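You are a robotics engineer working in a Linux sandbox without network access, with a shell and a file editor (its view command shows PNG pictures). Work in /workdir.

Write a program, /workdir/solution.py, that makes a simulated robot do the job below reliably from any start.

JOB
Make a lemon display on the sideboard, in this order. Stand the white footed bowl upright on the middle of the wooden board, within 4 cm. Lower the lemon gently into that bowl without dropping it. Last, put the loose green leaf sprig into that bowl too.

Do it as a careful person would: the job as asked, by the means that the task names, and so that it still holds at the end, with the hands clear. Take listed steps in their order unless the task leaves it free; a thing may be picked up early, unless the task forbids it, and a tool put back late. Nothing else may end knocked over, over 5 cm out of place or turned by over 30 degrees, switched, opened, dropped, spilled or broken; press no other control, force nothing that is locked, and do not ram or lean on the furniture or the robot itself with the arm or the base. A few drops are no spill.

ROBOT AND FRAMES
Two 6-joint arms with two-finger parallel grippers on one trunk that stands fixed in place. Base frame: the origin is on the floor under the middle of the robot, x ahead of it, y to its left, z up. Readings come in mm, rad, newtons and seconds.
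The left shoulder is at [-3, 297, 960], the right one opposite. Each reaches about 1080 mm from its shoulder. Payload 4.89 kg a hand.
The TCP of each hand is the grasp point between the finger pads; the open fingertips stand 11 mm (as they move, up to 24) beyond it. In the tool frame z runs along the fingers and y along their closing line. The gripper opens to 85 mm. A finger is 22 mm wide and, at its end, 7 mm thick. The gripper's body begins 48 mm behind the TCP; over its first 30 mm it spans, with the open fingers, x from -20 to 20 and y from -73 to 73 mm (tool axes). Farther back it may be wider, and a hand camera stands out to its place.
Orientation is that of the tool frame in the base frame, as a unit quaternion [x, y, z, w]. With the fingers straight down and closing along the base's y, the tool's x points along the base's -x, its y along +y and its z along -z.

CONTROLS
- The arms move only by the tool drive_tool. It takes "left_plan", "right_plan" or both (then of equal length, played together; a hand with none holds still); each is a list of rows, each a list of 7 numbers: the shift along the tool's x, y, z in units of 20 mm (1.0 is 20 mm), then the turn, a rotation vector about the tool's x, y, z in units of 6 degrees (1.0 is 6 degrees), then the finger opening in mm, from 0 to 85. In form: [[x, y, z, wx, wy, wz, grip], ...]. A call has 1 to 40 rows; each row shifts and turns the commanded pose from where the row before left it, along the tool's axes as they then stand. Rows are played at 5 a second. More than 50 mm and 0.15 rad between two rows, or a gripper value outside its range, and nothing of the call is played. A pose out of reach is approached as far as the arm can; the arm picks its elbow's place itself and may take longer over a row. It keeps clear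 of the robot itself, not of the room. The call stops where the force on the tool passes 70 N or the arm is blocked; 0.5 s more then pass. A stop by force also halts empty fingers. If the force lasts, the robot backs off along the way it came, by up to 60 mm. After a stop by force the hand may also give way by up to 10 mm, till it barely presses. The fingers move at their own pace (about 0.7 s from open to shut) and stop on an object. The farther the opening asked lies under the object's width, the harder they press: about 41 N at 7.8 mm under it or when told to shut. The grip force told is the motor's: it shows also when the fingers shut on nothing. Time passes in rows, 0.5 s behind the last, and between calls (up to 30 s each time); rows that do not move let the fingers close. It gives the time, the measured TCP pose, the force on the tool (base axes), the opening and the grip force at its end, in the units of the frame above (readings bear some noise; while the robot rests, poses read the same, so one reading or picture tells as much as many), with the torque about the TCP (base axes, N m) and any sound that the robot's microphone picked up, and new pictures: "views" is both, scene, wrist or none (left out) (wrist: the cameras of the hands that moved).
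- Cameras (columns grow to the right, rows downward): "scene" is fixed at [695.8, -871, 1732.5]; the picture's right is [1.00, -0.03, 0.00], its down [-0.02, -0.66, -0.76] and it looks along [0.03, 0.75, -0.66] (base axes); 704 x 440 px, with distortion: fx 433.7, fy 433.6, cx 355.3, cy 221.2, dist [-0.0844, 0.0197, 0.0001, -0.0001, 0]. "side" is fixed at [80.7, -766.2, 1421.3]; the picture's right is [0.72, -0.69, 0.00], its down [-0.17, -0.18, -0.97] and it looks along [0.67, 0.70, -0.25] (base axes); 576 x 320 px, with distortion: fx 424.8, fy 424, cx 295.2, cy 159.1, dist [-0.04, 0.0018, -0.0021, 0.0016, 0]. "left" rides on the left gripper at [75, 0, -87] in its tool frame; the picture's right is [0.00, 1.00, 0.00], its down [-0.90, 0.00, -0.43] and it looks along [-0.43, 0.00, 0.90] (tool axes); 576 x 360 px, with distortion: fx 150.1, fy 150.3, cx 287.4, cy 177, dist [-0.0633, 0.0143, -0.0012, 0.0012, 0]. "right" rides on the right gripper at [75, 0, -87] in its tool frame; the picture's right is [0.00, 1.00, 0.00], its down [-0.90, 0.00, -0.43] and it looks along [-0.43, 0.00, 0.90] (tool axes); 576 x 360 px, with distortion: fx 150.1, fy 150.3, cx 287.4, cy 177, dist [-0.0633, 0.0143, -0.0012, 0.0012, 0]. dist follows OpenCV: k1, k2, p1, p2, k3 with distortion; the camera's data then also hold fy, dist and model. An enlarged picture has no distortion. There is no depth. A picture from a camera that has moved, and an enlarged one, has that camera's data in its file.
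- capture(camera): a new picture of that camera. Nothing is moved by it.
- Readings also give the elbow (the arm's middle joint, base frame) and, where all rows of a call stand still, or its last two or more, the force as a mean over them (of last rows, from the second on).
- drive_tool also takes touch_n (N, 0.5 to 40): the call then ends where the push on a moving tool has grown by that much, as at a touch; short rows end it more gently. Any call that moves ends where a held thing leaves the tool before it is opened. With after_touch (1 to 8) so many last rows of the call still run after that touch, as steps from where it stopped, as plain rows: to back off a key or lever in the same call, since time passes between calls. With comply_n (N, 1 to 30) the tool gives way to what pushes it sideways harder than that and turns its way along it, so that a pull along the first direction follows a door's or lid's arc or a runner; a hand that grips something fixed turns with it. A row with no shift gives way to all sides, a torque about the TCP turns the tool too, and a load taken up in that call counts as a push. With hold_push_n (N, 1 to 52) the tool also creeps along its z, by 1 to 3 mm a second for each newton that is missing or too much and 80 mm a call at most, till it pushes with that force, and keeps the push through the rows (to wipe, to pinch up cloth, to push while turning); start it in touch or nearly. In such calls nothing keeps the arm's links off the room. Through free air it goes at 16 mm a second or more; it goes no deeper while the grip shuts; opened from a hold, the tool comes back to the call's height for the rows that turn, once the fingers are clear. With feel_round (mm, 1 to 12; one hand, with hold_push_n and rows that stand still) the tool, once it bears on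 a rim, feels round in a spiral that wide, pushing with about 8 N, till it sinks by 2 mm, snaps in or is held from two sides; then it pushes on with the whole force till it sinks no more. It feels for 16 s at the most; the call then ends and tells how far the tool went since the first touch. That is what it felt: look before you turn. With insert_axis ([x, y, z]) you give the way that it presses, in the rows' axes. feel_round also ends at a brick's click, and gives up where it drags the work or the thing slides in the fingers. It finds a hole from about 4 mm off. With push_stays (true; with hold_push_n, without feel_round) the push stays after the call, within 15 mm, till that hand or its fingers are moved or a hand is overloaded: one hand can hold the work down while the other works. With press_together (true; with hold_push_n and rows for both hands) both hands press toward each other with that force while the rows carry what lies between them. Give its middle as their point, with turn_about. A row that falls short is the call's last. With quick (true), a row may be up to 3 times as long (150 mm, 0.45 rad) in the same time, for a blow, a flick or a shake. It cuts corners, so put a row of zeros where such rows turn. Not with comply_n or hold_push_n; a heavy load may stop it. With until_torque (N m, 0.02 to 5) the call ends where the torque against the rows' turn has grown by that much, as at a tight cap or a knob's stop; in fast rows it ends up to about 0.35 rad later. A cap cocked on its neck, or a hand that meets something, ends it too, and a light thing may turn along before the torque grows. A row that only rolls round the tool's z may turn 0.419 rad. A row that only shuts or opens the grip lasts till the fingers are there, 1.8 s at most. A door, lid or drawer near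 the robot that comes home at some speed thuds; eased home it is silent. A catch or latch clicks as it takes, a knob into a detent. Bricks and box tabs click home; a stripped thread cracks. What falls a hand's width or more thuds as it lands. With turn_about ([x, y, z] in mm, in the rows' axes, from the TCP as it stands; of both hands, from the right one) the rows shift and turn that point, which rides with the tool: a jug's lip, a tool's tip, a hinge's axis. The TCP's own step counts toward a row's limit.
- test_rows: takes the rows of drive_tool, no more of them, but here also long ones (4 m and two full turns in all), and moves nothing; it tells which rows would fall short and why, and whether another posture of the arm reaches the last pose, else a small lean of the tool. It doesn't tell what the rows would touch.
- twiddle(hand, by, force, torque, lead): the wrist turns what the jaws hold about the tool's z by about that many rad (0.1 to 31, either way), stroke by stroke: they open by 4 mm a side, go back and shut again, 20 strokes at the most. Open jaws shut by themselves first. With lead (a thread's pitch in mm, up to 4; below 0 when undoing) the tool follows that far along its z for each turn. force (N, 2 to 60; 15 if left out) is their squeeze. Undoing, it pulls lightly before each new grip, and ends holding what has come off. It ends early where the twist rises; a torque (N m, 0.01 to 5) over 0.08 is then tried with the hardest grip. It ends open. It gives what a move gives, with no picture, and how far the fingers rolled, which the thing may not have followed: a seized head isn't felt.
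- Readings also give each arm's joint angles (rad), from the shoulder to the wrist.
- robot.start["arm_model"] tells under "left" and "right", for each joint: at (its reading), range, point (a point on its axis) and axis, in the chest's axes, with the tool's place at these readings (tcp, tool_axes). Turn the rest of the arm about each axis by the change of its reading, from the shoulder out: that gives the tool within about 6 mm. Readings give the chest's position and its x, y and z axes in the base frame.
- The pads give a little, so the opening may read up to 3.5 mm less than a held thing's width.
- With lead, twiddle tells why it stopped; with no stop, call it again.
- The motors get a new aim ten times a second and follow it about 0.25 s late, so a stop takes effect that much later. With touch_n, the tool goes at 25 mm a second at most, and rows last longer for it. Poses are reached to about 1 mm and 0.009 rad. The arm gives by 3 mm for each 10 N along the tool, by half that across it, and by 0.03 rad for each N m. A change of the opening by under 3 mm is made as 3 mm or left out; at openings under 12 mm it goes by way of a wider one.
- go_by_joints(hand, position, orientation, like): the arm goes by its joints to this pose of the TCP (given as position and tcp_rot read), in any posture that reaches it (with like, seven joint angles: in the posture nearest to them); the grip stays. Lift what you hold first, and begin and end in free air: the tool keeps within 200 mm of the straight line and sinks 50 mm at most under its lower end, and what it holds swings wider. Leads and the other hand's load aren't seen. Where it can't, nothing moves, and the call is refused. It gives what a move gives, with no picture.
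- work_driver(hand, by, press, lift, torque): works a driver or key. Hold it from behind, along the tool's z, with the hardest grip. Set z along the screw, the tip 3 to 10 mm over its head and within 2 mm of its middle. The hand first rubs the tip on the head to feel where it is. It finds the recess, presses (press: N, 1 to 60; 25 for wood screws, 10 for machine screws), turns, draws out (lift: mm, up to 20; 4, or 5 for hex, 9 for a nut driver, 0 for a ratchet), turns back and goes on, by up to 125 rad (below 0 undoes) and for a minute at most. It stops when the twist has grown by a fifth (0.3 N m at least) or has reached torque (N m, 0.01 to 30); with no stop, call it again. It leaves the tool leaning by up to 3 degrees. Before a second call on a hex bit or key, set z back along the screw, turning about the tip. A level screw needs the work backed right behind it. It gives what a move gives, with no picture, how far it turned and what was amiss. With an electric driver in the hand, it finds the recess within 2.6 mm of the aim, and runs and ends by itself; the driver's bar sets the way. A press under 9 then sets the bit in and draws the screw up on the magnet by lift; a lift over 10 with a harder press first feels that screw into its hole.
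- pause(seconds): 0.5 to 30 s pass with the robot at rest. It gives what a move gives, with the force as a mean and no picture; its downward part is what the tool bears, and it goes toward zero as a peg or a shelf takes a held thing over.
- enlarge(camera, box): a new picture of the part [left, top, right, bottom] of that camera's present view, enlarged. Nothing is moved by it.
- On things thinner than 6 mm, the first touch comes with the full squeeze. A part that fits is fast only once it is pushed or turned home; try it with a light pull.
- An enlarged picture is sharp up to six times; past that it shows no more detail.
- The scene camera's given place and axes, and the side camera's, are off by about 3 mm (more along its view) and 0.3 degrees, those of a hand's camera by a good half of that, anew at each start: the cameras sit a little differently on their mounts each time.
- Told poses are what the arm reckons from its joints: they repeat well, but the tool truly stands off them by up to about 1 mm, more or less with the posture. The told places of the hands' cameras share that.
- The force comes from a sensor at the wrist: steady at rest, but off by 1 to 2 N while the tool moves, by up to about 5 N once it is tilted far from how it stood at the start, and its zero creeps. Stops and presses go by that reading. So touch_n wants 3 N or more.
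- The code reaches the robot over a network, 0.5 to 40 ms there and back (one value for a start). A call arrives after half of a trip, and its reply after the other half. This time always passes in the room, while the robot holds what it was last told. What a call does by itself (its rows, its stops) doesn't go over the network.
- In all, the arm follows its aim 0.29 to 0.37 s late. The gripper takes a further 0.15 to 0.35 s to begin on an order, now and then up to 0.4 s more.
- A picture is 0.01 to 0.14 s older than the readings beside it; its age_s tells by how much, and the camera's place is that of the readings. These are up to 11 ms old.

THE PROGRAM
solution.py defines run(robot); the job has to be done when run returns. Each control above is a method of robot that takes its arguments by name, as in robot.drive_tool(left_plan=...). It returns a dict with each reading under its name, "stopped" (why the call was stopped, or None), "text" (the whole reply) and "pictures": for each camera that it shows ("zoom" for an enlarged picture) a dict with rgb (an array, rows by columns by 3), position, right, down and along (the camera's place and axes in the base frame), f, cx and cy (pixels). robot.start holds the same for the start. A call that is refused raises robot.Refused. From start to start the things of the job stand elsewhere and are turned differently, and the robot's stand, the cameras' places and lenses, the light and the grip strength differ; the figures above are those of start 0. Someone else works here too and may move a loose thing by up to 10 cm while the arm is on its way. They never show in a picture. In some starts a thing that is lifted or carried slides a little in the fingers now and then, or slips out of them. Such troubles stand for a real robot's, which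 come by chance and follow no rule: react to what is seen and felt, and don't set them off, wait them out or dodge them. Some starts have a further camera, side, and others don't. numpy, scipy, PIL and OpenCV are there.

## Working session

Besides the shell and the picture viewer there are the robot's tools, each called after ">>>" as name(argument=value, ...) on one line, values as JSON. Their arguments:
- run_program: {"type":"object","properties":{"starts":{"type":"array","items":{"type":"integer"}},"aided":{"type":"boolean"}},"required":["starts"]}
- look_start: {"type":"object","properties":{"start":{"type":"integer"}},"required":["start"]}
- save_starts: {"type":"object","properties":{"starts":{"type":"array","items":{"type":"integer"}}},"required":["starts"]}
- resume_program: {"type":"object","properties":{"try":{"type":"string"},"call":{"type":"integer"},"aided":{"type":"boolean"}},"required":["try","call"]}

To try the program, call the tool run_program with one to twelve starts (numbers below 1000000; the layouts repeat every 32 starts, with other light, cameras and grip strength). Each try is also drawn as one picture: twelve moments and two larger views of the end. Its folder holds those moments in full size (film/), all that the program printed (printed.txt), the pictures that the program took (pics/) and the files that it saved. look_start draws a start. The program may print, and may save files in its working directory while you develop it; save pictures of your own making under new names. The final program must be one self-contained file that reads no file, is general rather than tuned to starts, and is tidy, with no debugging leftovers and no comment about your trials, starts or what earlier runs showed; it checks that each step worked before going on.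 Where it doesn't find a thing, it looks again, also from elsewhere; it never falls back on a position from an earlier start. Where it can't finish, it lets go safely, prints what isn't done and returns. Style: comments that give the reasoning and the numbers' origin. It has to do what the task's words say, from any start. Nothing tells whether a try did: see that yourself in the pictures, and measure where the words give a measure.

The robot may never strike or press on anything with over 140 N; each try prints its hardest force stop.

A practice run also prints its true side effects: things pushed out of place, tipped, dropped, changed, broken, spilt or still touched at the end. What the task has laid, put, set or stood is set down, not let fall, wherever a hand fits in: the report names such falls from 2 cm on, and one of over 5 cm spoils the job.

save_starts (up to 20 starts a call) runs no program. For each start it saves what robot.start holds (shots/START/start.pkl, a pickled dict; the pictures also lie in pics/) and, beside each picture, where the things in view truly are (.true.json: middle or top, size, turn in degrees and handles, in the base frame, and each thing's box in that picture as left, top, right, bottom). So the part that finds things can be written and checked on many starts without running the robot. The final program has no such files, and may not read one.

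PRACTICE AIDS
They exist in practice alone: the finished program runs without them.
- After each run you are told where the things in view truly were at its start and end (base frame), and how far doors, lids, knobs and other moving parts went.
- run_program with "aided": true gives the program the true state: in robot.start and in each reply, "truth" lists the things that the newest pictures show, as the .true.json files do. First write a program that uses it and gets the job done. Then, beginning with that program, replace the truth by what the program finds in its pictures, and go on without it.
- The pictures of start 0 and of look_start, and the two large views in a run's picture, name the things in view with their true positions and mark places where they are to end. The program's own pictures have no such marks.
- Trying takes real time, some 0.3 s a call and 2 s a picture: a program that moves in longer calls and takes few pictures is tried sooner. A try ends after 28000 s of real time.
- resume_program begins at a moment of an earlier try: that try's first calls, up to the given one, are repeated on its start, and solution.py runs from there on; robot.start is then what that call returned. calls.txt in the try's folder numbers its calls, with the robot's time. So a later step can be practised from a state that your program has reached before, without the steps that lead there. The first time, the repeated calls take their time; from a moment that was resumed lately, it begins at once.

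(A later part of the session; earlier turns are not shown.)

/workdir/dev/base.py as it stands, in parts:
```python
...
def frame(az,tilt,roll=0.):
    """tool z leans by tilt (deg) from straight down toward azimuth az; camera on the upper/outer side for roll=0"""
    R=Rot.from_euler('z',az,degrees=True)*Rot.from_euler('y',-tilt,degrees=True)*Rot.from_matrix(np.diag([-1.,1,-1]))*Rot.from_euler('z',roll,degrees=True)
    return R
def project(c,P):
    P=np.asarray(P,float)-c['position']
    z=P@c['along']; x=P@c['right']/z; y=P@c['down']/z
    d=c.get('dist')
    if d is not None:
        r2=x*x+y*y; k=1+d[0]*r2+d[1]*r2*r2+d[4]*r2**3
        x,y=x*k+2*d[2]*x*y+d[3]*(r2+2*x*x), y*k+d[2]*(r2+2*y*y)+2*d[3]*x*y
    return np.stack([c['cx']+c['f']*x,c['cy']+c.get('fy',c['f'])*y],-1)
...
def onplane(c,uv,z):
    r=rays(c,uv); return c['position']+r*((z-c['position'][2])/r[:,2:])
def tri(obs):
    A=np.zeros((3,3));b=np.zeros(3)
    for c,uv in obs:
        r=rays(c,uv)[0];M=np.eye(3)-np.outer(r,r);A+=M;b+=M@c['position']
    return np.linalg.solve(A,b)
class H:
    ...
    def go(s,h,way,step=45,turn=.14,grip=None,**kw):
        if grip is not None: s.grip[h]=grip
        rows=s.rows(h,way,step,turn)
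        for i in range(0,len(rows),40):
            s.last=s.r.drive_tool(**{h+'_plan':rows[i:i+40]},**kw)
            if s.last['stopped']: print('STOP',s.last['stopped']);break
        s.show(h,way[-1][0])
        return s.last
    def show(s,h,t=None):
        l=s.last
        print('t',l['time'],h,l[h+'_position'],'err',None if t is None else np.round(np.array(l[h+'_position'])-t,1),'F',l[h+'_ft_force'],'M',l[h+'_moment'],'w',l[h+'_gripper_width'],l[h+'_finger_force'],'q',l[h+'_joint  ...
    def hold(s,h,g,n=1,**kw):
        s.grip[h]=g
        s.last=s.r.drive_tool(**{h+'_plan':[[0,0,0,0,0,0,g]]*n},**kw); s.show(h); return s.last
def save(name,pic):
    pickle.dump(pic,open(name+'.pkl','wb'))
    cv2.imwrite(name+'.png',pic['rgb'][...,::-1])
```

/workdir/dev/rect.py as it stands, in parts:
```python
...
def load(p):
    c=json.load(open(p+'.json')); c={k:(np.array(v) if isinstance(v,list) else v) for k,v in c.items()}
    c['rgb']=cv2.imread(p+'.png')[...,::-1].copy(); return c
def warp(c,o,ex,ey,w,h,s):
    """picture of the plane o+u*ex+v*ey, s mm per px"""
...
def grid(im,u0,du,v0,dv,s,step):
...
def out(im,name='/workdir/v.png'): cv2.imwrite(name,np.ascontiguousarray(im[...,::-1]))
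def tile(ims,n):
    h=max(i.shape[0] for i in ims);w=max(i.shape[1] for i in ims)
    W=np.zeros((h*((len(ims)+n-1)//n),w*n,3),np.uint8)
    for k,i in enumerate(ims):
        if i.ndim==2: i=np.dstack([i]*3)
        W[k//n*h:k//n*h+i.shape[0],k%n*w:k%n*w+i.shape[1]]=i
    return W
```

View /workdir/v.png

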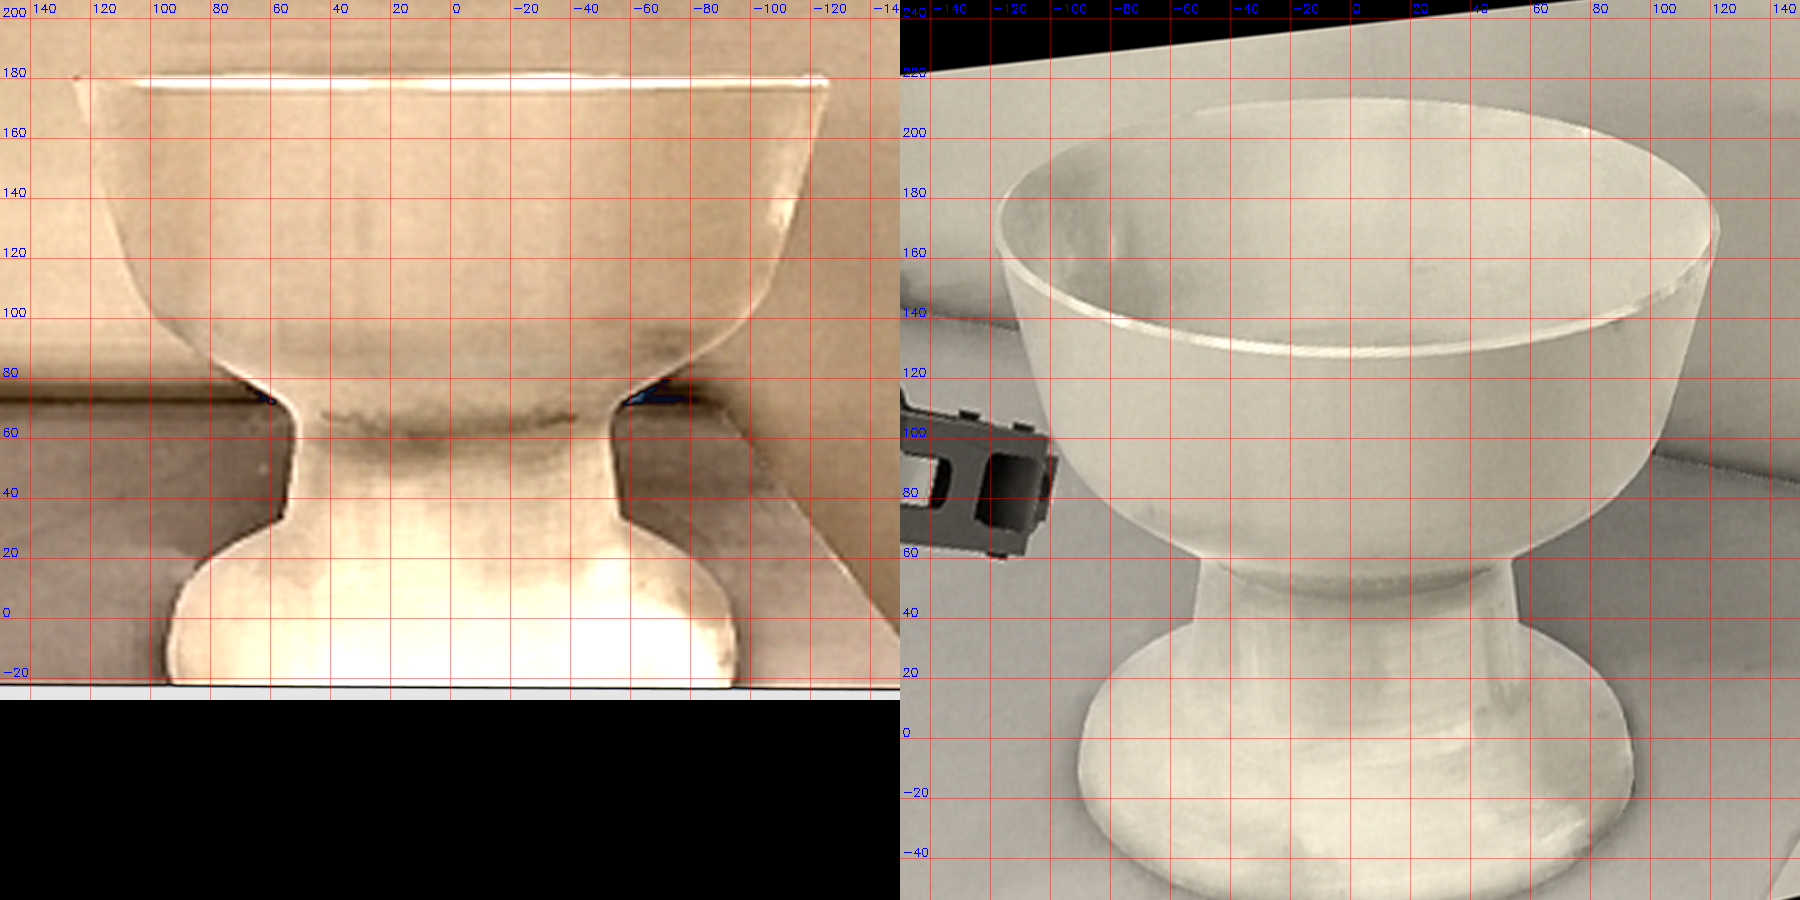

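View /workdir/v2.png

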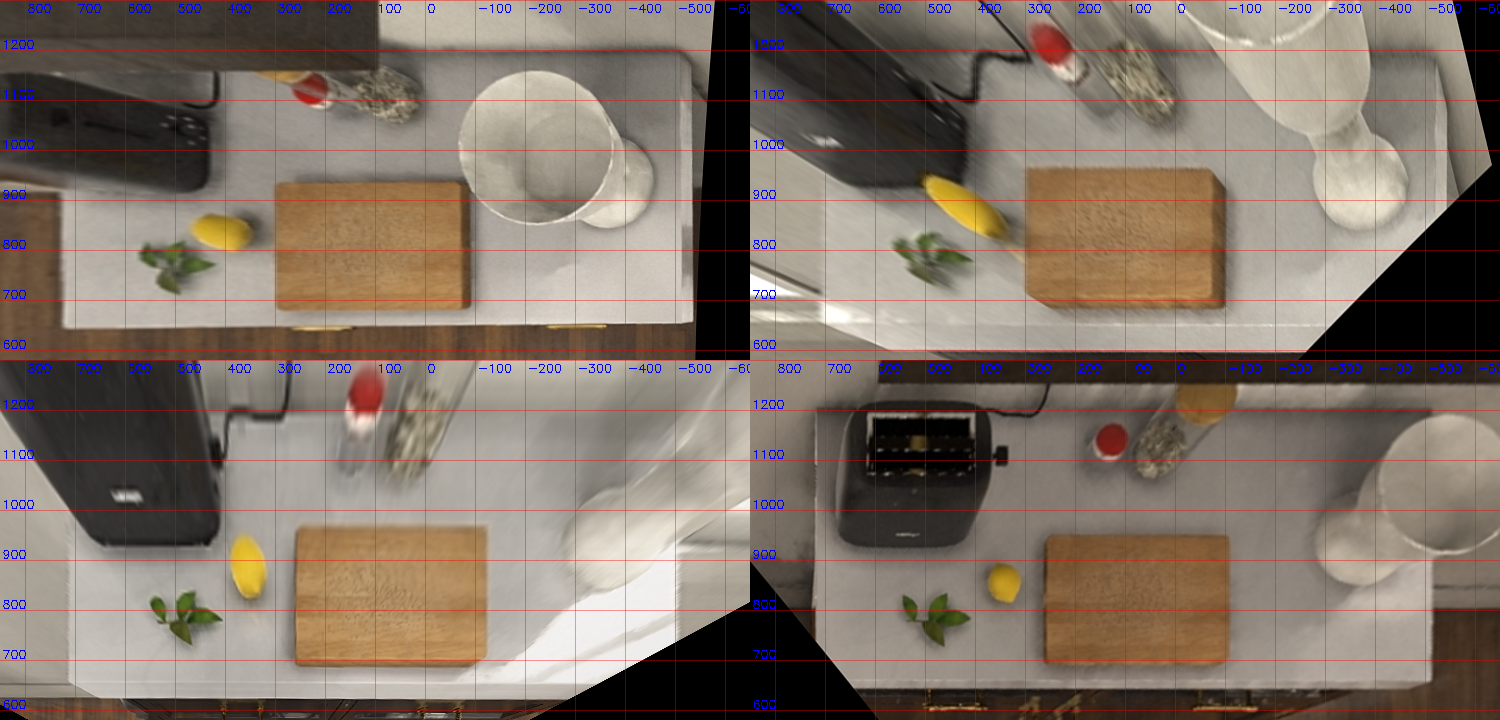

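```bash
cd /workdir/dev; python3 -c "
from rect import *
ims=[]
for k in range(32):
    s=pickle.load(open(f'../shots/{k}/start.pkl','rb'))
    im=warp(s['pictures']['scene'],[1350,950,914],[0,-1,0],[-1,0,0],420,215,4)
    im=grid(im,950,-1,1350,-1,4,200); cv2.putText(im,str(k),(380,205),0,.7,(0,255,0),2)
    ims.append(im)
out(tile(ims,4))
s=pickle.load(open('../shots/0/start.pkl','rb'))['pictures']
print(tri([(s['scene'],(506,184)),(s['side'],(500,57))]),tri([(s['scene'],(504,212)),(s['side'],(500,82))]))
s=pickle.load(open('../shots/1/start.pkl','rb'))['pictures']
print(tri([(s['scene'],(1200-704,150)),(s['side'],(942-576,50))]),tri([(s['scene'],(1198-704,172)),(s['side'],(940-576,88))]))
s=pickle.load(open('../shots/32/start.pkl','rb'))['pictures']
for uv in [(1467-1408,662-440),(1760-1408,470-440),(1831-1408,497-440),(1538-1408,720-440)]: print(onplane(s['scene'],uv,1385))
"
```

```text
[ 897.32538667 -451.02340082 1416.71198291] [ 904.7680342  -452.39316461 1371.68293743]
[ 899.07179114 -502.92641942 1415.03438317] [ 901.10372561 -503.84053684 1368.3662123 ]
[[1241.4812616   644.29867868 1385.        ]]
[[1231.35730685 -491.25203012 1385.        ]]
[[ 934.53873778 -496.884751   1385.        ]]
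[[ 961.2267699   632.43214052 1385.        ]]
```

View /workdir/v.png

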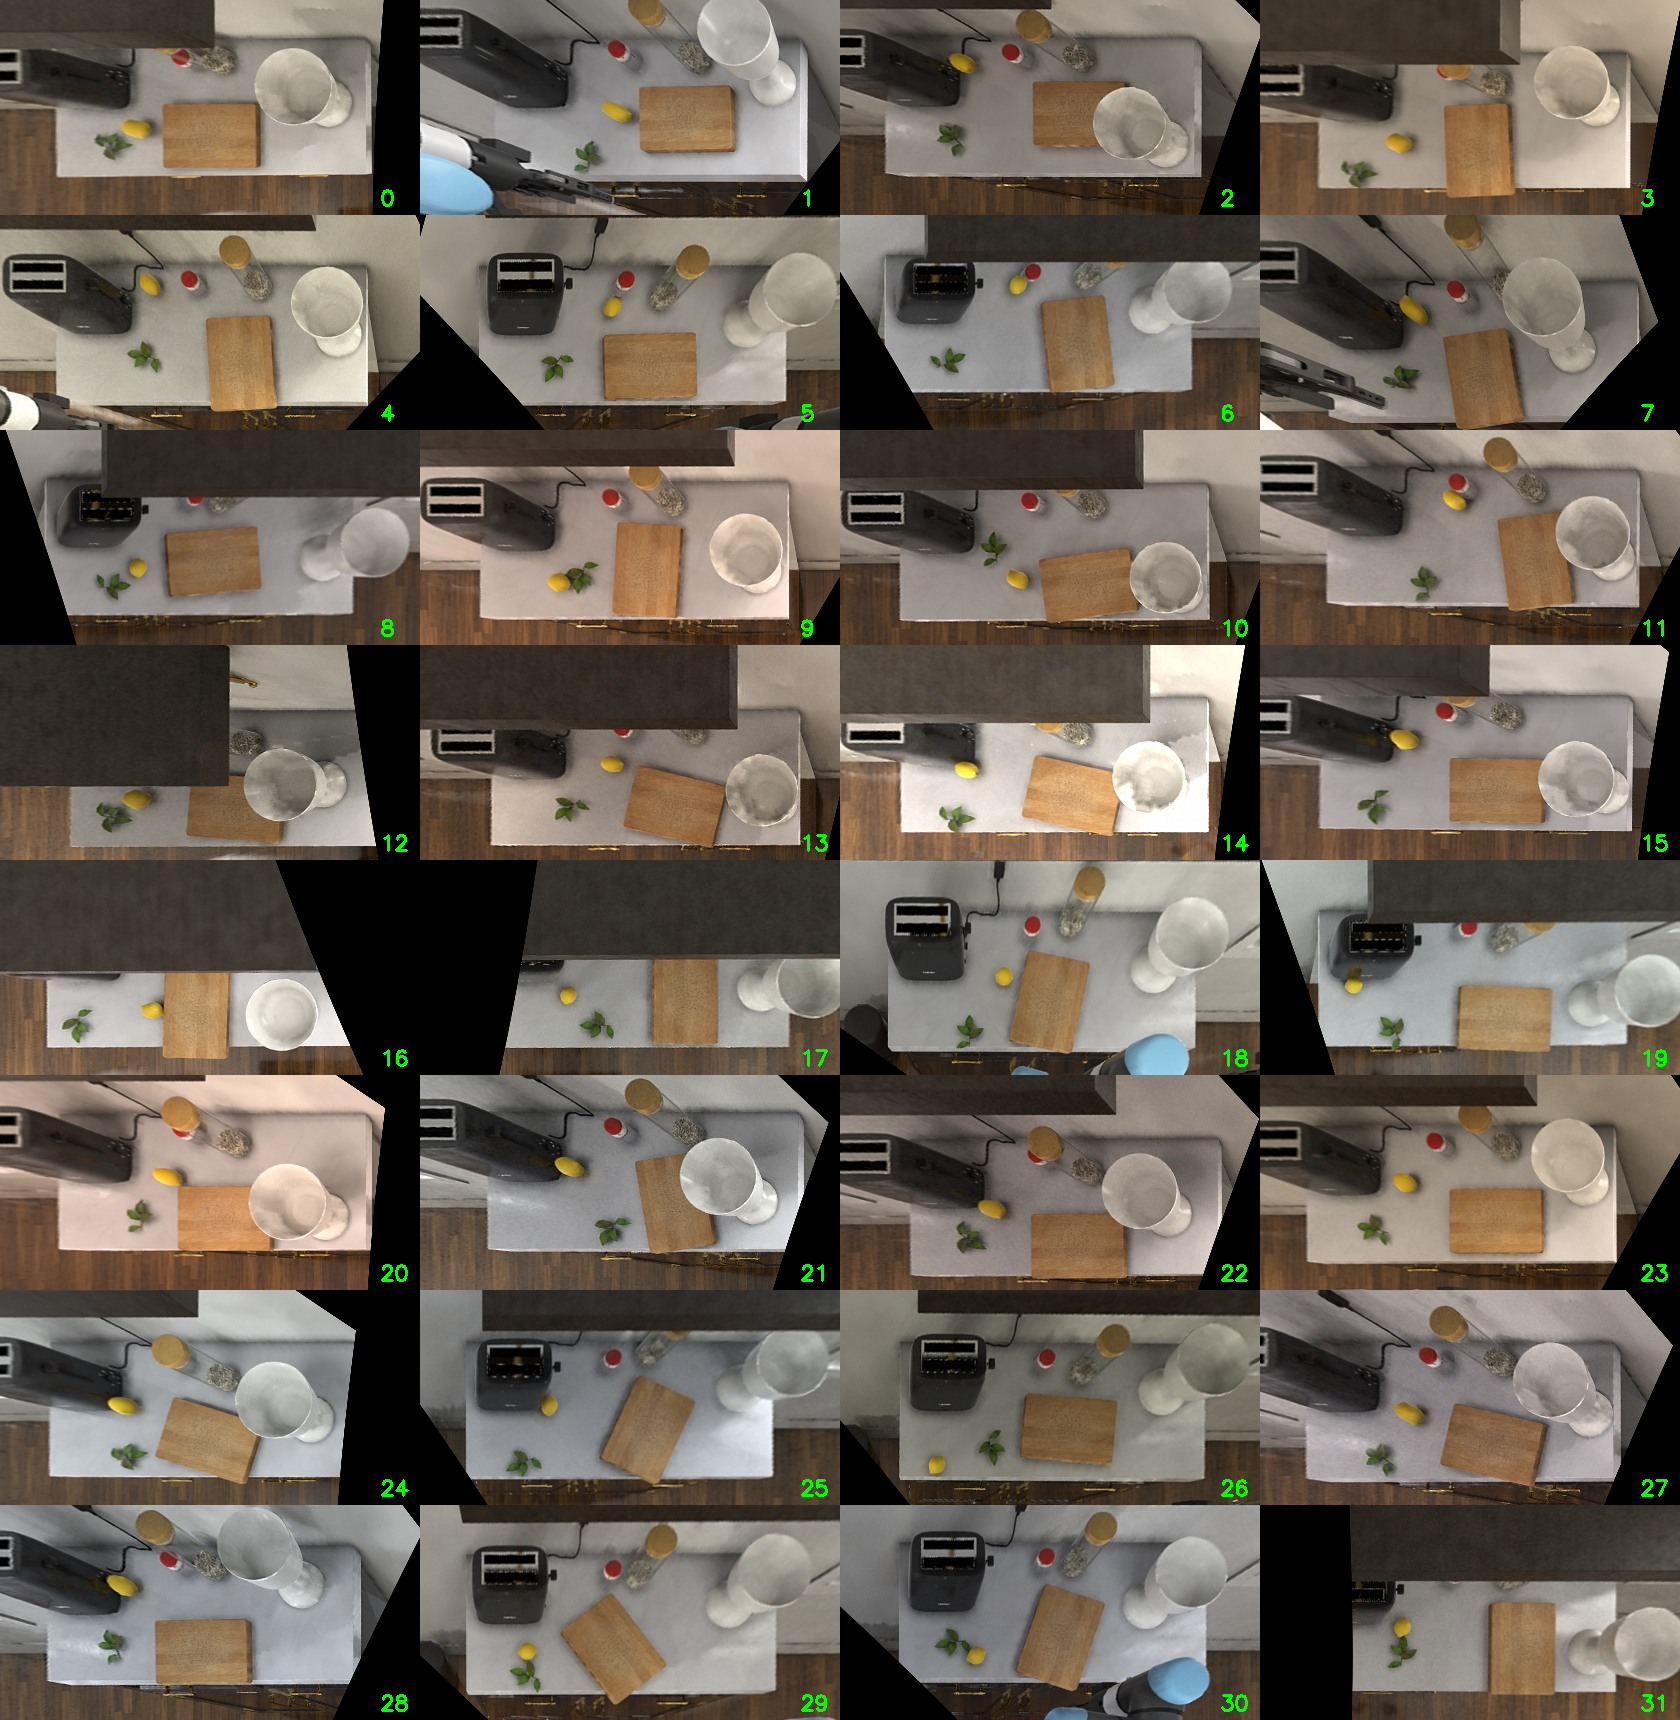

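```bash
cd /workdir/dev; cat > e2.py <<'E'
def tr(r):
    return {t['name']:t for t in r['truth']}
def run(robot):
    m=H(robot)
    T=tr(robot.start)
    b=np.array(T['footed bowl']['centre']); B=np.array(T['chopping board']['top'])
    az=5
    R=frame(az,14,90)
    u=np.array([np.cos(np.radians(az)),np.sin(np.radians(az)),0])
    z=R.apply([0,0,1])
    rim=np.array([b[0],b[1],1094])-116*u
    g=rim+27*z
    r=m.go('right',[(rim-70*z-[100,0,0],R),(rim-70*z,R)],views='both',grip=50)
    r=robot.enlarge(camera='right',box=[150,90,430,270]); save('a',r['pictures']['zoom'])
    r=m.go('right',[(g,R)],step=15,views='wrist')
    m.hold('right',0,4); print(robot.pause(seconds=1)['text'])
    for i in range(4):
        r=m.go('right',[(g+[0,0,10*(i+1)],R)],step=3)
        r=robot.pause(seconds=1);m.last=r;m.show('right');print(r['right_tcp_rot'])
        r=robot.capture(camera='side');print(tr(r)['footed bowl'])
    r=robot.enlarge(camera='side',box=[330,130,540,310]); save('b',r['pictures']['zoom'])
    r=robot.capture(camera='right');save('c',r['pictures']['right'])
    r=robot.pause(seconds=10)
    r=robot.capture(camera='side');print(tr(r)['footed bowl'])
    az=35
    R=frame(az,14,90)
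    u=np.array([np.cos(np.radians(az)),np.sin(np.radians(az)),0])
    z=R.apply([0,0,1])
    g=np.array([B[0],B[1],1094])-116*u+27*z
    r=m.go('right',[(g+[0,0,42],R)],step=20,views='both');print(tr(r)['footed bowl'])
    r=m.go('right',[(g+[0,0,15],R)],step=3,touch_n=4,views='both');print(tr(r)['footed bowl'])
    r=robot.pause(seconds=1);m.last=r;m.show('right')
    m.hold('right',50,4)
    r=m.go('right',[(g+[0,0,22]-100*z,R)],step=20,views='both');print(tr(r)['footed bowl'])
    r=m.go('right',[([450,-350,1280],R)],views='both',grip=85);print(tr(r)['footed bowl'])
E
cat base.py e2.py > ../solution.py
```

```text
(no output)
```

>>> run_program(starts=[0], aided=true)

```text
start 0: the program ran to its end; ended at 48 s after 27 calls; force stops 0; side effects: none; picture: runs/004_start0/film.png
truly, at the start (base frame, mm): footed bowl middle [938.0, -369.0, 1005.0], turned -66.0 degrees; chopping board top [810.0, 83.0, 936.0], turned 90.0 degrees; lemon middle [837.0, 349.0, 943.0], turned 103.0 degrees; leaf sprig middle [772.0, 475.0, 921.0], turned -91.0 degrees
truly, at the end (base frame, mm): footed bowl middle [799.0, 84.0, 1027.0], turned -30.0 degrees; chopping board top [810.0, 83.0, 936.0], turned 90.0 degrees; lemon middle [837.0, 349.0, 943.0], turned 103.0 degrees; leaf sprig middle [772.0, 475.0, 921.0], turned -91.0 degrees
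truly, parts that move: right sideboard drawer slides from 0 (shut) to 330 (open) mm: 0 at the start, 0 to 0 on the way, 0 at the end; dial turns from 0 (shut) to 355 (open) degrees: 0 at the start, 0 to 0 on the way, 0 at the end
.897, 1.51, 1.353]
[0.67, 0.73, 0.099, 0.091]
{'name': 'footed bowl', 'centre': [933.0, -361.0, 1035.0], 'size': [240.0, 234.0, 181.0], 'yaw': -60.0, 'tilt': 2, 'foot_top_z': [939.0, 1132.0]}
t 20.9 right [828.8, -378.3, 1108.6] err [-0.1  0.2  0.8] F [0.0, -0.5, -13.4] M [-0.12, 1.21, 0.01] w 5.2 39.3 q [-0.138, 0.513, 0.0, 1.086, 1.84, 1.518, 1.353]
t 22.5 right [828.8, -378.2, 1108.5] err None F [-0.7, -0.4, -13.1] M [-0.13, 1.17, 0.02] w 5.2 39.2 q [-0.138, 0.511, 0.0, 1.087, 1.843, 1.518, 1.353]
[0.67, 0.732, 0.091, 0.084]
{'name': 'footed bowl', 'centre': [932.0, -360.0, 1040.0], 'size': [240.0, 234.0, 181.0], 'yaw': -60.0, 'tilt': 3, 'foot_top_z': [942.0, 1138.0]}
{'name': 'footed bowl', 'centre': [932.0, -360.0, 1040.0], 'size': [240.0, 234.0, 181.0], 'yaw': -60.0, 'tilt': 3, 'foot_top_z': [942.0, 1138.0]}
t 38.0 right [720.5, 20.1, 1110.2] err [ 0.2 -0.1  0.4] F [-0.9, -1.2, -12.8] M [-0.69, 0.96, 0.04] w 5.2 39.7 q [0.405, 0.579, 0.0, 0.977, 1.801, 1.525, 1.374]
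{'name': 'footed bowl', 'centre': [801.0, 87.0, 1042.0], 'size': [240.0, 234.0, 181.0], 'yaw': -30.0, 'tilt': 3, 'foot_top_z': [943.0, 1140.0]}
STOP stopped in row 7 (right hand): the force on the tool changed by as much as was asked; the commanded pose now lies on the row's line, as far along as the tool got
t 39.8 right [720.5, 20.3, 1099.0] err [ 0.2  0.1 16.2] F [-0.3, -0.8, -11.4] M [-0.52, 0.78, 0.0] w 4.9 39.1 q [0.401, 0.579, 0.0, 1.007, 1.831, 1.518, 1.372]
{'name': 'footed bowl', 'centre': [801.0, 87.0, 1031.0], 'size': [240.0, 234.0, 181.0], 'yaw': -30.0, 'tilt': 3, 'foot_top_z': [934.0, 1128.0]}
t 41.4 right [720.6, 20.3, 1099.0] err None F [-0.3, -1.0, -11.1] M [-0.51, 0.78, 0.0] w 4.9 39.8 q [0.401, 0.578, 0.0, 1.009, 1.831, 1.517, 1.372]
t 44.2 right [720.6, 21.1, 1098.4] err None F [0.0, -1.0, 0.0] M [0.14, -0.02, 0.04] w 50.0 0.0 q [0.403, 0.585, 0.0, 1.0, 1.822, 1.517, 1.368]
t 45.8 right [701.1, 6.2, 1187.6] err [ 0.6 -0.1  0.8] F [-0.4, -0.4, -0.3] M [0.06, -0.08, 0.0] w 50.0 0.0 q [0.394, 0.534, 0.0, 0.85, 1.623, 1.515, 1.361]
{'name': 'footed bowl', 'centre': [799.0, 84.0, 1027.0], 'size': [240.0, 234.0, 181.0], 'yaw': -30.0, 'tilt': 0, 'foot_top_z': [936.0, 1117.0]}
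t 48.5 right [450.4, -349.9, 1281.1] err [0.4 0.1 1.1] F [-0.2, -0.5, -0.4] M [0.09, -0.07, 0.01] w 84.7 0.1 q [-0.293, -0.354, 0.0, 1.555, 1.354, 1.381, 0.681]
{'name': 'footed bowl', 'centre': [799.0, 84.0, 1027.0], 'size': [240.0, 234.0, 181.0], 'yaw': -30.0, 'tilt': 0, 'foot_top_z': [936.0, 1117.0]}
```

```bash
cd /workdir/runs/004_start0; head -60 printed.txt | cut -c1-220; cd ../../dev; python3 -c "
from rect import *
d='../runs/004_start0/'
import glob
print(sorted(glob.glob(d+'pics/*png')))
out(tile([cv2.imread(d+f)[...,::-1] for f in ['a.png','b.png','c.png','pics/003_right.png']],2))"
```

```text
t 3.5 right [805.2, -380.3, 1162.5] err [-0.4  0.3  0.6] F [-0.7, -0.7, -0.4] M [0.12, -0.13, 0.03] w 50.4 0.0 q [-0.147, 0.456, 0.0, 1.033, 1.724, 1.515, 1.344]
t 5.5 right [828.4, -378.7, 1067.4] err [-0.5 -0.2 -0.4] F [-0.2, -0.6, -0.1] M [0.09, -0.03, 0.03] w 50.4 0.2 q [-0.14, 0.524, 0.0, 1.175, 1.937, 1.515, 1.351]
t 7.8 right [829.5, -380.0, 1068.0] err None F [1.9, -3.4, -0.3] M [0.37, -0.59, -0.75] w 6.3 40.9 q [-0.143, 0.515, 0.0, 1.192, 1.965, 1.508, 1.374]
time: 9.3
left_position: [372.1, 109.6, 1315.6]
left_tcp_rot: [0.001, 1.0, 0.0, -0.001]
left_ft_force: [-0.3, 0.1, 0.2]
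left_mean force: [-0.07, 0.03, 0.23]
left_moment: [0.0, -0.04, 0.0]
left_gripper_width: 85.0
left_finger_force: 0.0
left_joint angles: [0.473, -0.075, 0.0, 1.185, 1.11, 1.571, 0.471]
left_elbow: [28.0, 428.0, 1383.9]
right_position: [829.5, -380.0, 1068.0]
right_tcp_rot: [0.678, 0.723, 0.1, 0.087]
right_ft_force: [2.2, -3.6, 0.0]
right_mean force: [1.93, -3.56, -0.19]
right_moment: [0.44, -0.56, -0.72]
right_gripper_width: 6.3
right_finger_force: 40.9
right_joint angles: [-0.143, 0.515, 0.0, 1.192, 1.965, 1.508, 1.374]
right_elbow: [267.9, -442.9, 1330.0]
chest position: [-0.2, -0.1, 960.0]
chest axes: [[1.0, 0.0, 0.0], [0.0, 1.0, 0.0001], [0.0, -0.0001, 1.0]]
t 10.7 right [829.5, -377.4, 1074.8] err [ 0.6  1.1 -3. ] F [3.5, -2.1, -5.8] M [0.39, -0.49, -0.47] w 4.9 38.7 q [-0.138, 0.527, 0.0, 1.147, 1.904, 1.515, 1.344]
t 12.2 right [829.4, -377.4, 1074.7] err None F [3.1, -1.5, -5.4] M [0.32, -0.47, -0.48] w 4.9 39.4 q [-0.138, 0.527, 0.0, 1.147, 1.904, 1.515, 1.346]
[0.668, 0.735, 0.088, 0.079]
{'name': 'footed bowl', 'centre': [933.0, -359.0, 1008.0], 'size': [240.0, 234.0, 181.0], 'yaw': -60.0, 'tilt': 2, 'foot_top_z': [912.0, 1104.0]}
t 13.9 right [827.9, -377.9, 1085.8] err [-1.   0.6 -2. ] F [0.6, 0.0, -11.3] M [-0.03, 0.82, 0.0] w 4.9 38.8 q [-0.133, 0.539, 0.0, 1.084, 1.82, 1.531, 1.339]
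t 15.4 right [828.0, -378.0, 1086.0] err None F [0.6, 0.0, -11.8] M [-0.05, 0.92, 0.02] w 4.9 39.4 q [-0.133, 0.539, 0.0, 1.082, 1.82, 1.531, 1.337]
[0.666, 0.739, 0.072, 0.07]
{'name': 'footed bowl', 'centre': [928.0, -359.0, 1013.0], 'size': [240.0, 234.0, 181.0], 'yaw': -59.0, 'tilt': 6, 'foot_top_z': [911.0, 1116.0]}
t 18.1 right [829.3, -378.6, 1101.1] err [ 0.4 -0.1  3.3] F [-0.5, -0.6, -13.5] M [-0.11, 1.23, 0.03] w 5.2 39.3 q [-0.14, 0.501, 0.0, 1.131, 1.897, 1.51, 1.353]
t 19.6 right [829.0, -378.8, 1101.4] err None F [-0.5, -0.7, -13.3] M [-0.09, 1.24, 0.03] w 5.2 40.0 q [-0.14, 0.501, 0.0, 1.131, 1.897, 1.51, 1.353]
[0.67, 0.73, 0.099, 0.091]
{'name': 'footed bowl', 'centre': [933.0, -361.0, 1035.0], 'size': [240.0, 234.0, 181.0], 'yaw': -60.0, 'tilt': 2, 'foot_top_z': [939.0, 1132.0]}
t 20.9 right [828.8, -378.3, 1108.6] err [-0.1  0.2  0.8] F [0.0, -0.5, -13.4] M [-0.12, 1.21, 0.01] w 5.2 39.3 q [-0.138, 0.513, 0.0, 1.086, 1.84, 1.518, 1.353]
t 22.5 right [828.8, -378.2, 1108.5] err None F [-0.7, -0.4, -13.1] M [-0.13, 1.17, 0.02] w 5.2 39.2 q [-0.138, 0.511, 0.0, 1.087, 1.843, 1.518, 1.353]
[0.67, 0.732, 0.091, 0.084]
{'name': 'footed bowl', 'centre': [932.0, -360.0, 1040.0], 'size': [240.0, 234.0, 181.0], 'yaw': -60.0, 'tilt': 3, 'foot_top_z': [942.0, 1138.0]}
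{'name': 'footed bowl', 'centre': [932.0, -360.0, 1040.0], 'size': [240.0, 234.0, 181.0], 'yaw': -60.0, 'tilt': 3, 'foot_top_z': [942.0, 1138.0]}
t 38.0 right [720.5, 20.1, 1110.2] err [ 0.2 -0.1  0.4] F [-0.9, -1.2, -12.8] M [-0.69, 0.96, 0.04] w 5.2 39.7 q [0.405, 0.579, 0.0, 0.977, 1.801, 1.525, 1.374]
{'name': 'footed bowl', 'centre': [801.0, 87.0, 1042.0], 'size': [240.0, 234.0, 181.0], 'yaw': -30.0, 'tilt': 3, 'foot_top_z': [943.0, 1140.0]}
STOP stopped in row 7 (right hand): the force on the tool changed by as much as was asked; the commanded pose now lies on the row's line, as far along as the tool got
t 39.8 right [720.5, 20.3, 1099.0] err [ 0.2  0.1 16.2] F [-0.3, -0.8, -11.4] M [-0.52, 0.78, 0.0] w 4.9 39.1 q [0.401, 0.579, 0.0, 1.007, 1.831, 1.518, 1.372]
{'name': 'footed bowl', 'centre': [801.0, 87.0, 1031.0], 'size': [240.0, 234.0, 181.0], 'yaw': -30.0, 'tilt': 3, 'foot_top_z': [934.0, 1128.0]}
t 41.4 right [720.6, 20.3, 1099.0] err None F [-0.3, -1.0, -11.1] M [-0.51, 0.78, 0.0] w 4.9 39.8 q [0.401, 0.578, 0.0, 1.009, 1.831, 1.517, 1.372]
t 44.2 right [720.6, 21.1, 1098.4] err None F [0.0, -1.0, 0.0] M [0.14, -0.02, 0.04] w 50.0 0.0 q [0.403, 0.585, 0.0, 1.0, 1.822, 1.517, 1.368]
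t 45.8 right [701.1, 6.2, 1187.6] err [ 0.6 -0.1  0.8] F [-0.4, -0.4, -0.3] M [0.06, -0.08, 0.0] w 50.0 0.0 q [0.394, 0.534, 0.0, 0.85, 1.623, 1.515, 1.361]
{'name': 'footed bowl', 'centre': [799.0, 84.0, 1027.0], 'size': [240.0, 234.0, 181.0], 'yaw': -30.0, 'tilt': 0, 'foot_top_z': [936.0, 1117.0]}
t 48.5 right [450.4, -349.9, 1281.1] err [0.4 0.1 1.1] F [-0.2, -0.5, -0.4] M [0.09, -0.07, 0.01] w 84.7 0.1 q [-0.293, -0.354, 0.0, 1.555, 1.354, 1.381, 0.681]
{'name': 'footed bowl', 'centre': [799.0, 84.0, 1027.0], 'size': [240.0, 234.0, 181.0], 'yaw': -30.0, 'tilt': 0, 'foot_top_z': [936.0, 1117.0]}
['../runs/004_start0/pics/000_left.png', '../runs/004_start0/pics/000_right.png', '../runs/004_start0/pics/000_scene.png', '../runs/004_start0/pics/000_side.png', '../runs/004_start0/pics/001_right.png', '../runs/004_start0/pics/001_scene.png', '../runs/004_start0/pics/002_zoom.png', '../runs/004_start0/pics/003_right.png', '../runs/004_start0/pics/009_side.png', '../runs/004_start0/pics/013_side.png', '../runs/004_start0/pics/016_side.png', '../runs/004_start0/pics/020_side.png', '../runs/004_start0/pics/021_zoom.png', '../runs/004_start0/pics/022_right.png', '../runs/004_start0/pics/025_side.png', '../runs/004_start0/pics/026_right.png', '../runs/004_start0/pics/026_scene.png', '../runs/004_start0/pics/027_right.png', '../runs/004_start0/pics/027_scene.png', '../runs/004_start0/pics/030_right.png', '../runs/004_start0/pics/030_scene.png', '../runs/004_start0/pics/031_right.png', '../runs/004_start0/pics/031_scene.png']
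```

View /workdir/v.png

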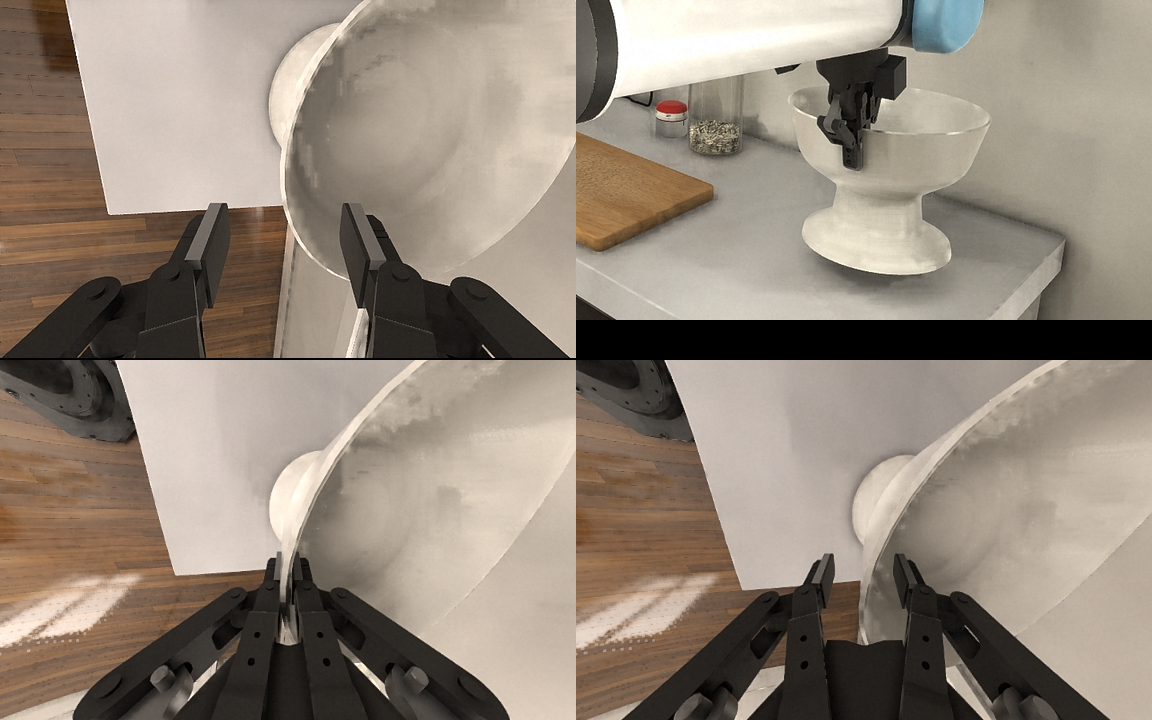

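View /workdir/runs/004_start0/film.png

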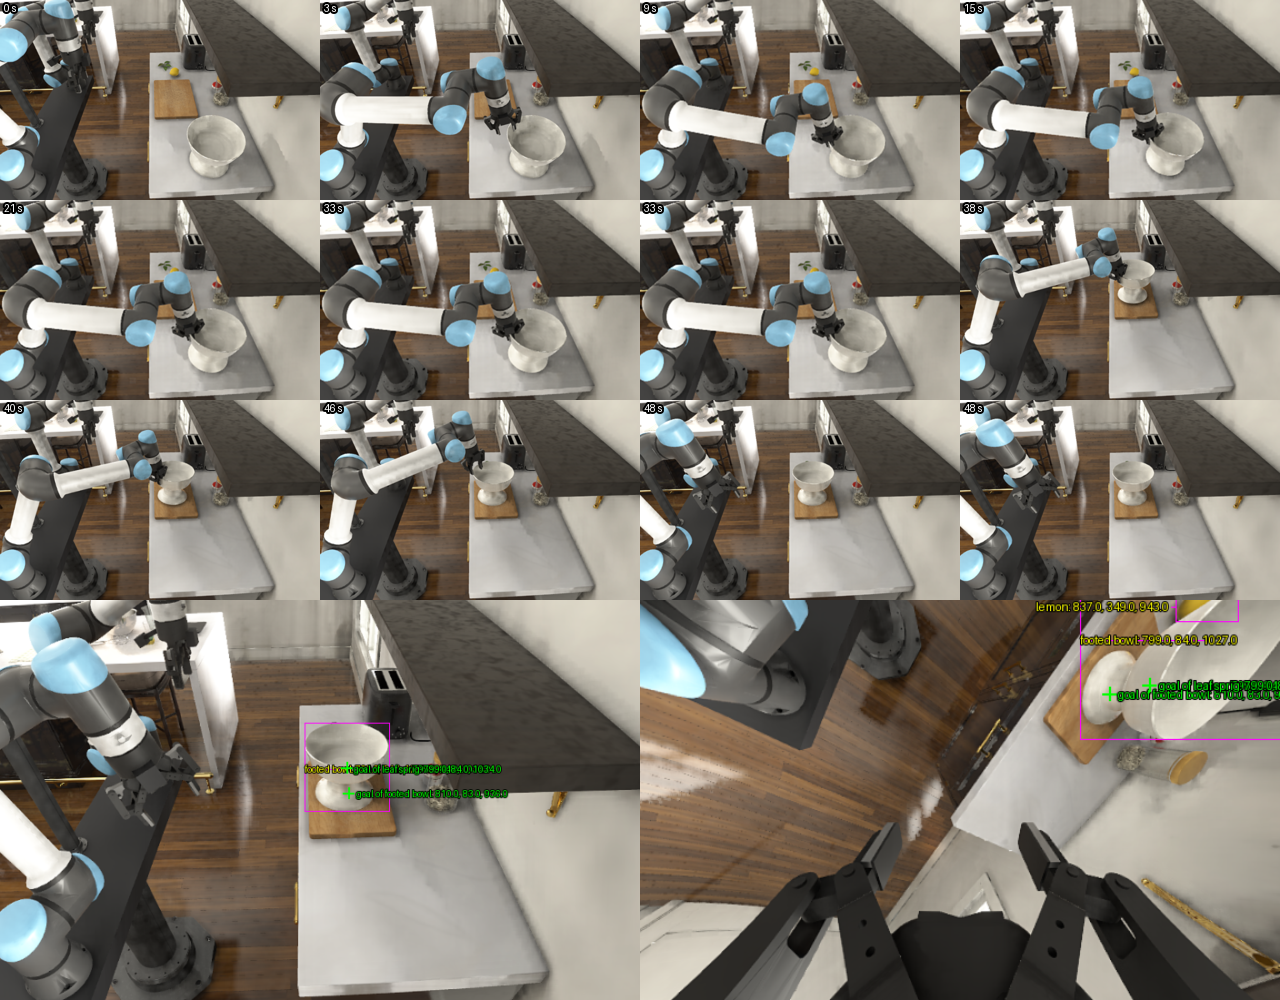

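```bash
cd /workdir/dev; cat >> base.py <<'E'
def tr(r):
    return {t['name']:t for t in r['truth']}
def zoom(robot,cam,pic,P,half,name=None):
    P=np.asarray(P,float)
    pts=P+half*np.array([pic['right'],-pic['right'],pic['down'],-pic['down']])
    uv=project(pic,pts); lo=uv.min(0);hi=uv.max(0)
    h,w=pic['rgb'].shape[:2]
    box=[int(max(0,lo[0])),int(max(0,lo[1])),int(min(w,hi[0]+1)),int(min(h,hi[1]+1))]
    r=robot.enlarge(camera=cam,box=box); print(box,r['text'])
    if name: save(name,r['pictures']['zoom'])
    return r['pictures']['zoom']
CAM=np.array([75,0,-87.])
E
cat > e3.py <<'E'
def run(robot):
    m=H(robot)
    T=tr(robot.start)
    s=np.array(T['leaf sprig']['centre']); L=np.array(T['lemon']['centre'])
    m.go('left',[([520,250,1130],frame(0,0,0))])
    R=frame(90,65,0)
    r=m.go('right',[([520,-200,1250],frame(45,30,0)),([520,-150,1250],R)],views='wrist')
    pic=r['pictures']['right']
    for k,(roll,g) in enumerate([(0,85),(90,85),(90,40),(90,0)]):
        r=m.go('left',[([520,250,1130],frame(0,0,roll))],grip=g);r=m.hold('left',g,4)
        z=zoom(robot,'right',pic,[520,250,1200],120); z['tcp']=r['left_position'];z['rot']=r['left_tcp_rot'];save(f'g{k}',z)
        if k==0:
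            z=zoom(robot,'right',pic,[520,250,1300],220); z['tcp']=r['left_position'];z['rot']=r['left_tcp_rot'];save(f'gg',z);print(r['left_joint angles'])
    m.go('right',[([420,-300,1280],frame(0,0,0))])
    m.go('left',[([520,350,1130],frame(0,0,0))],grip=85)
    for k,(t,az,d) in enumerate([(0,0,140),(35,0,140),(35,60,140),(35,-50,160)]):
        R=frame(az,t,0); cam=s-d*R.apply([0,0,1])-[0,0,-60 if t==0 else -20]
        r=m.go('left',[(cam-R.apply(CAM),R)],views='wrist',touch_n=None) if False else m.go('left',[(cam-R.apply(CAM),R)],views='wrist')
        save(f'w{k}',r['pictures']['left'])
        zoom(robot,'left',r['pictures']['left'],s,85,f's{k}')
        zoom(robot,'left',r['pictures']['left'],L,55,f'l{k}')
    R=frame(0,62,0)
    r=m.go('left',[([650,400,1080],frame(0,30,0)),([560,400,1000],R)],views='wrist');save('w4',r['pictures']['left'])
    zoom(robot,'left',r['pictures']['left'],s,85,'s4')
    zoom(robot,'left',r['pictures']['left'],[1000,550,1010],150,'t4')
    zoom(robot,'left',r['pictures']['left'],[1090,110,1010],130,'j4')
E
cat base.py e3.py > ../solution.py
```

```text
(no output)
```

>>> run_program(starts=[0], aided=true)

```text
start 0: the program ran to its end; ended at 38 s after 33 calls; force stops 0; side effects: none; picture: runs/005_start0/film.png
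truly, at the start (base frame, mm): footed bowl middle [938.0, -369.0, 1005.0], turned -66.0 degrees; chopping board top [810.0, 83.0, 936.0], turned 90.0 degrees; lemon middle [837.0, 349.0, 943.0], turned 103.0 degrees; leaf sprig middle [772.0, 475.0, 921.0], turned -91.0 degrees
truly, at the end (base frame, mm): footed bowl middle [938.0, -369.0, 1005.0], turned -66.0 degrees; chopping board top [810.0, 83.0, 936.0], turned 90.0 degrees; lemon middle [837.0, 349.0, 943.0], turned 103.0 degrees; leaf sprig middle [772.0, 475.0, 921.0], turned -91.0 degrees; left sideboard drawer middle [847.0, 400.0, 733.0], slid to 0.0 (shut 0.0, open 330.0); wooden board middle [810.0, 83.0, 925.0], turned 90.0 degrees
truly, parts that move: toaster lever slides from 0 (shut) to 76 (open) mm: -0 at the start, -0 to -0 on the way, -0 at the end; toaster browning dial turns from 0 (shut) to 250 (open) degrees: 100 at the start, 100 to 100 on the way, 100 at the end; left sideboard drawer slides from 0 (shut) to 330 (open) mm: 0 at the start, 0 to 0 on the way, 0 at the end; dial turns from 0 (shut) to 355 (open) degrees: 0 at the start, 0 to 0 on the way, 0 at the end; toaster cancel button slides from 0 (shut) to 2 (open) mm: -0 at the start, -0 to -0 on the way, -0 at the end
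 -0.02] w 40.2 0.1 q [0.075, -0.051, 0.0, 1.653, 1.607, 1.566, -1.497]
t 15.5 left [520.2, 249.9, 1130.3] err None F [0.2, -0.3, 0.0] M [0.04, 0.03, -0.01] w 40.2 0.0 q [0.075, -0.051, 0.0, 1.653, 1.607, 1.566, -1.497]
[252, 134, 323, 206] 4.95 times; it has an f, cx and cy of its own
t 17.0 left [519.5, 250.1, 1129.2] err [-0.5  0.1 -0.8] F [0.3, -0.1, 0.5] M [0.01, 0.05, -0.01] w 0.0 27.7 q [0.079, -0.045, 0.0, 1.648, 1.599, 1.574, -1.494]
t 18.4 left [519.5, 250.1, 1129.2] err None F [0.6, -0.3, 0.3] M [0.04, 0.12, -0.01] w 0.0 27.2 q [0.079, -0.045, 0.0, 1.648, 1.599, 1.574, -1.494]
[252, 134, 323, 206] 4.95 times; it has an f, cx and cy of its own
t 21.8 right [420.5, -300.7, 1279.5] err [ 0.5 -0.7 -0.5] F [0.6, -0.5, -0.1] M [0.08, 0.08, 0.01] w 85.0 0.2 q [-0.042, -0.258, 0.0, 1.436, 1.185, 1.569, -0.042]
t 24.8 left [519.3, 349.8, 1130.9] err [-0.7 -0.2  0.9] F [0.0, -0.6, 0.7] M [0.1, -0.02, 0.0] w 85.0 0.2 q [-0.143, -0.113, 0.0, 1.71, 1.6, 1.569, -0.141]
t 27.3 left [847.0, 475.6, 1033.5] err [ 0.   0.6 -0.5] F [-0.4, -0.4, 0.2] M [0.03, -0.05, -0.01] w 85.0 0.0 q [-0.241, 0.74, 0.0, 0.826, 1.562, 1.571, -0.243]
[218, 41, 357, 177] 2.50 times; it has an f, cx and cy of its own
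[150, 121, 232, 206] 4.00 times; it has an f, cx and cy of its own
t 29.0 left [803.1, 475.7, 1027.6] err [0.1 0.7 0.2] F [0.1, 0.9, 1.9] M [-0.09, 0.18, -0.05] w 85.0 0.1 q [-0.312, 0.391, 0.0, 1.667, 2.648, 1.401, -0.26]
[196, 7, 377, 185] 1.89 times; it has an f, cx and cy of its own
[145, 111, 229, 200] 3.81 times; it has an f, cx and cy of its own
t 31.3 left [787.0, 501.7, 1026.4] err [-0.5 -0.2 -1. ] F [-0.5, 0.4, 1.5] M [-0.14, -0.03, -0.03] w 85.0 0.1 q [-0.147, 0.469, 0.0, 1.508, 2.391, 2.033, 0.798]
[198, 9, 378, 187] 1.89 times; it has an f, cx and cy of its own
[0, 0, 135, 77] 4.07 times; it has an f, cx and cy of its own
t 34.8 left [785.3, 459.5, 1044.5] err [ 0.7 -0.5  0.7] F [-0.3, 0.0, 1.3] M [0.07, 0.06, 0.01] w 85.0 0.1 q [-0.435, 0.41, 0.0, 1.489, 2.079, 0.976, -1.25]
[207, 16, 369, 174] 2.13 times; it has an f, cx and cy of its own
[238, 144, 302, 208] 5.55 times; it has an f, cx and cy of its own
t 37.9 left [559.6, 400.9, 1000.4] err [-0.4  0.9  0.4] F [0.6, 0.7, 3.9] M [-0.07, 0.55, -0.07] w 85.0 0.0 q [-0.417, 0.089, 0.0, 2.616, 3.747, 1.21, -0.208]
[282, 120, 360, 198] 4.52 times; it has an f, cx and cy of its own
[286, 152, 368, 234] 4.27 times; it has an f, cx and cy of its own
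[191, 161, 250, 222] 5.70 times; it has an f, cx and cy of its own
```

```bash
cd /workdir/dev; python3 -c "
from rect import *
d='../runs/005_start0/'
L=lambda n:pickle.load(open(d+n+'.pkl','rb'))
ims=[]
for n in ['g0','g1','g2','g3']:
    c=L(n);p=np.array(c['tcp'])
    if n=='g0':print(c['position'],p)
    im=warp(c,p+[-130,0,190],[1,0,0],[0,0,-1],520,460,.5)
    im=cv2.convertScaleAbs(im,alpha=1.6)
    ims.append(grid(im,-130,1,190,-1,.5,20))
c=L('gg');p=np.array(c['tcp'])
im=warp(c,p+[-260,0,400],[1,0,0],[0,0,-1],520,460,1);ims.append(grid(im,-260,1,400,-1,1,50))
c=L('t4');im=warp(c,[925,730,1140],[0,-1,0],[0,0,-1],520,400,.75);ims.append(grid(im,730,-1,226,-1,.75,50))
out(tile(ims,3))
ims=[]
for n in ['s0','s1','s2','s3']:
    c=L(n);im=warp(c,[772+80,475+80,923],[0,-1,0],[-1,0,0],480,480,1/3);ims.append(grid(im,80,-1,80,-1,1/3,20))
c=L('s4');print(c['position']);im=warp(c,[772,475+80,914+60],[0,-1,0],[0,0,-1],480,300,1/3);ims.append(grid(im,80,-1,60,-1,1/3,20))
c=L('j4');im=warp(c,[1090,240,1140],[0,-1,0],[0,0,-1],480,480,.5);ims.append(grid(im,240,-1,226,-1,.5,20))
out(tile(ims,3),'/workdir/v2.png')
"
```

```text
[ 521.1 -259.8 1218.4] [ 519.8  250.1 1129.9]
[447.2 400.2 975.9]
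```

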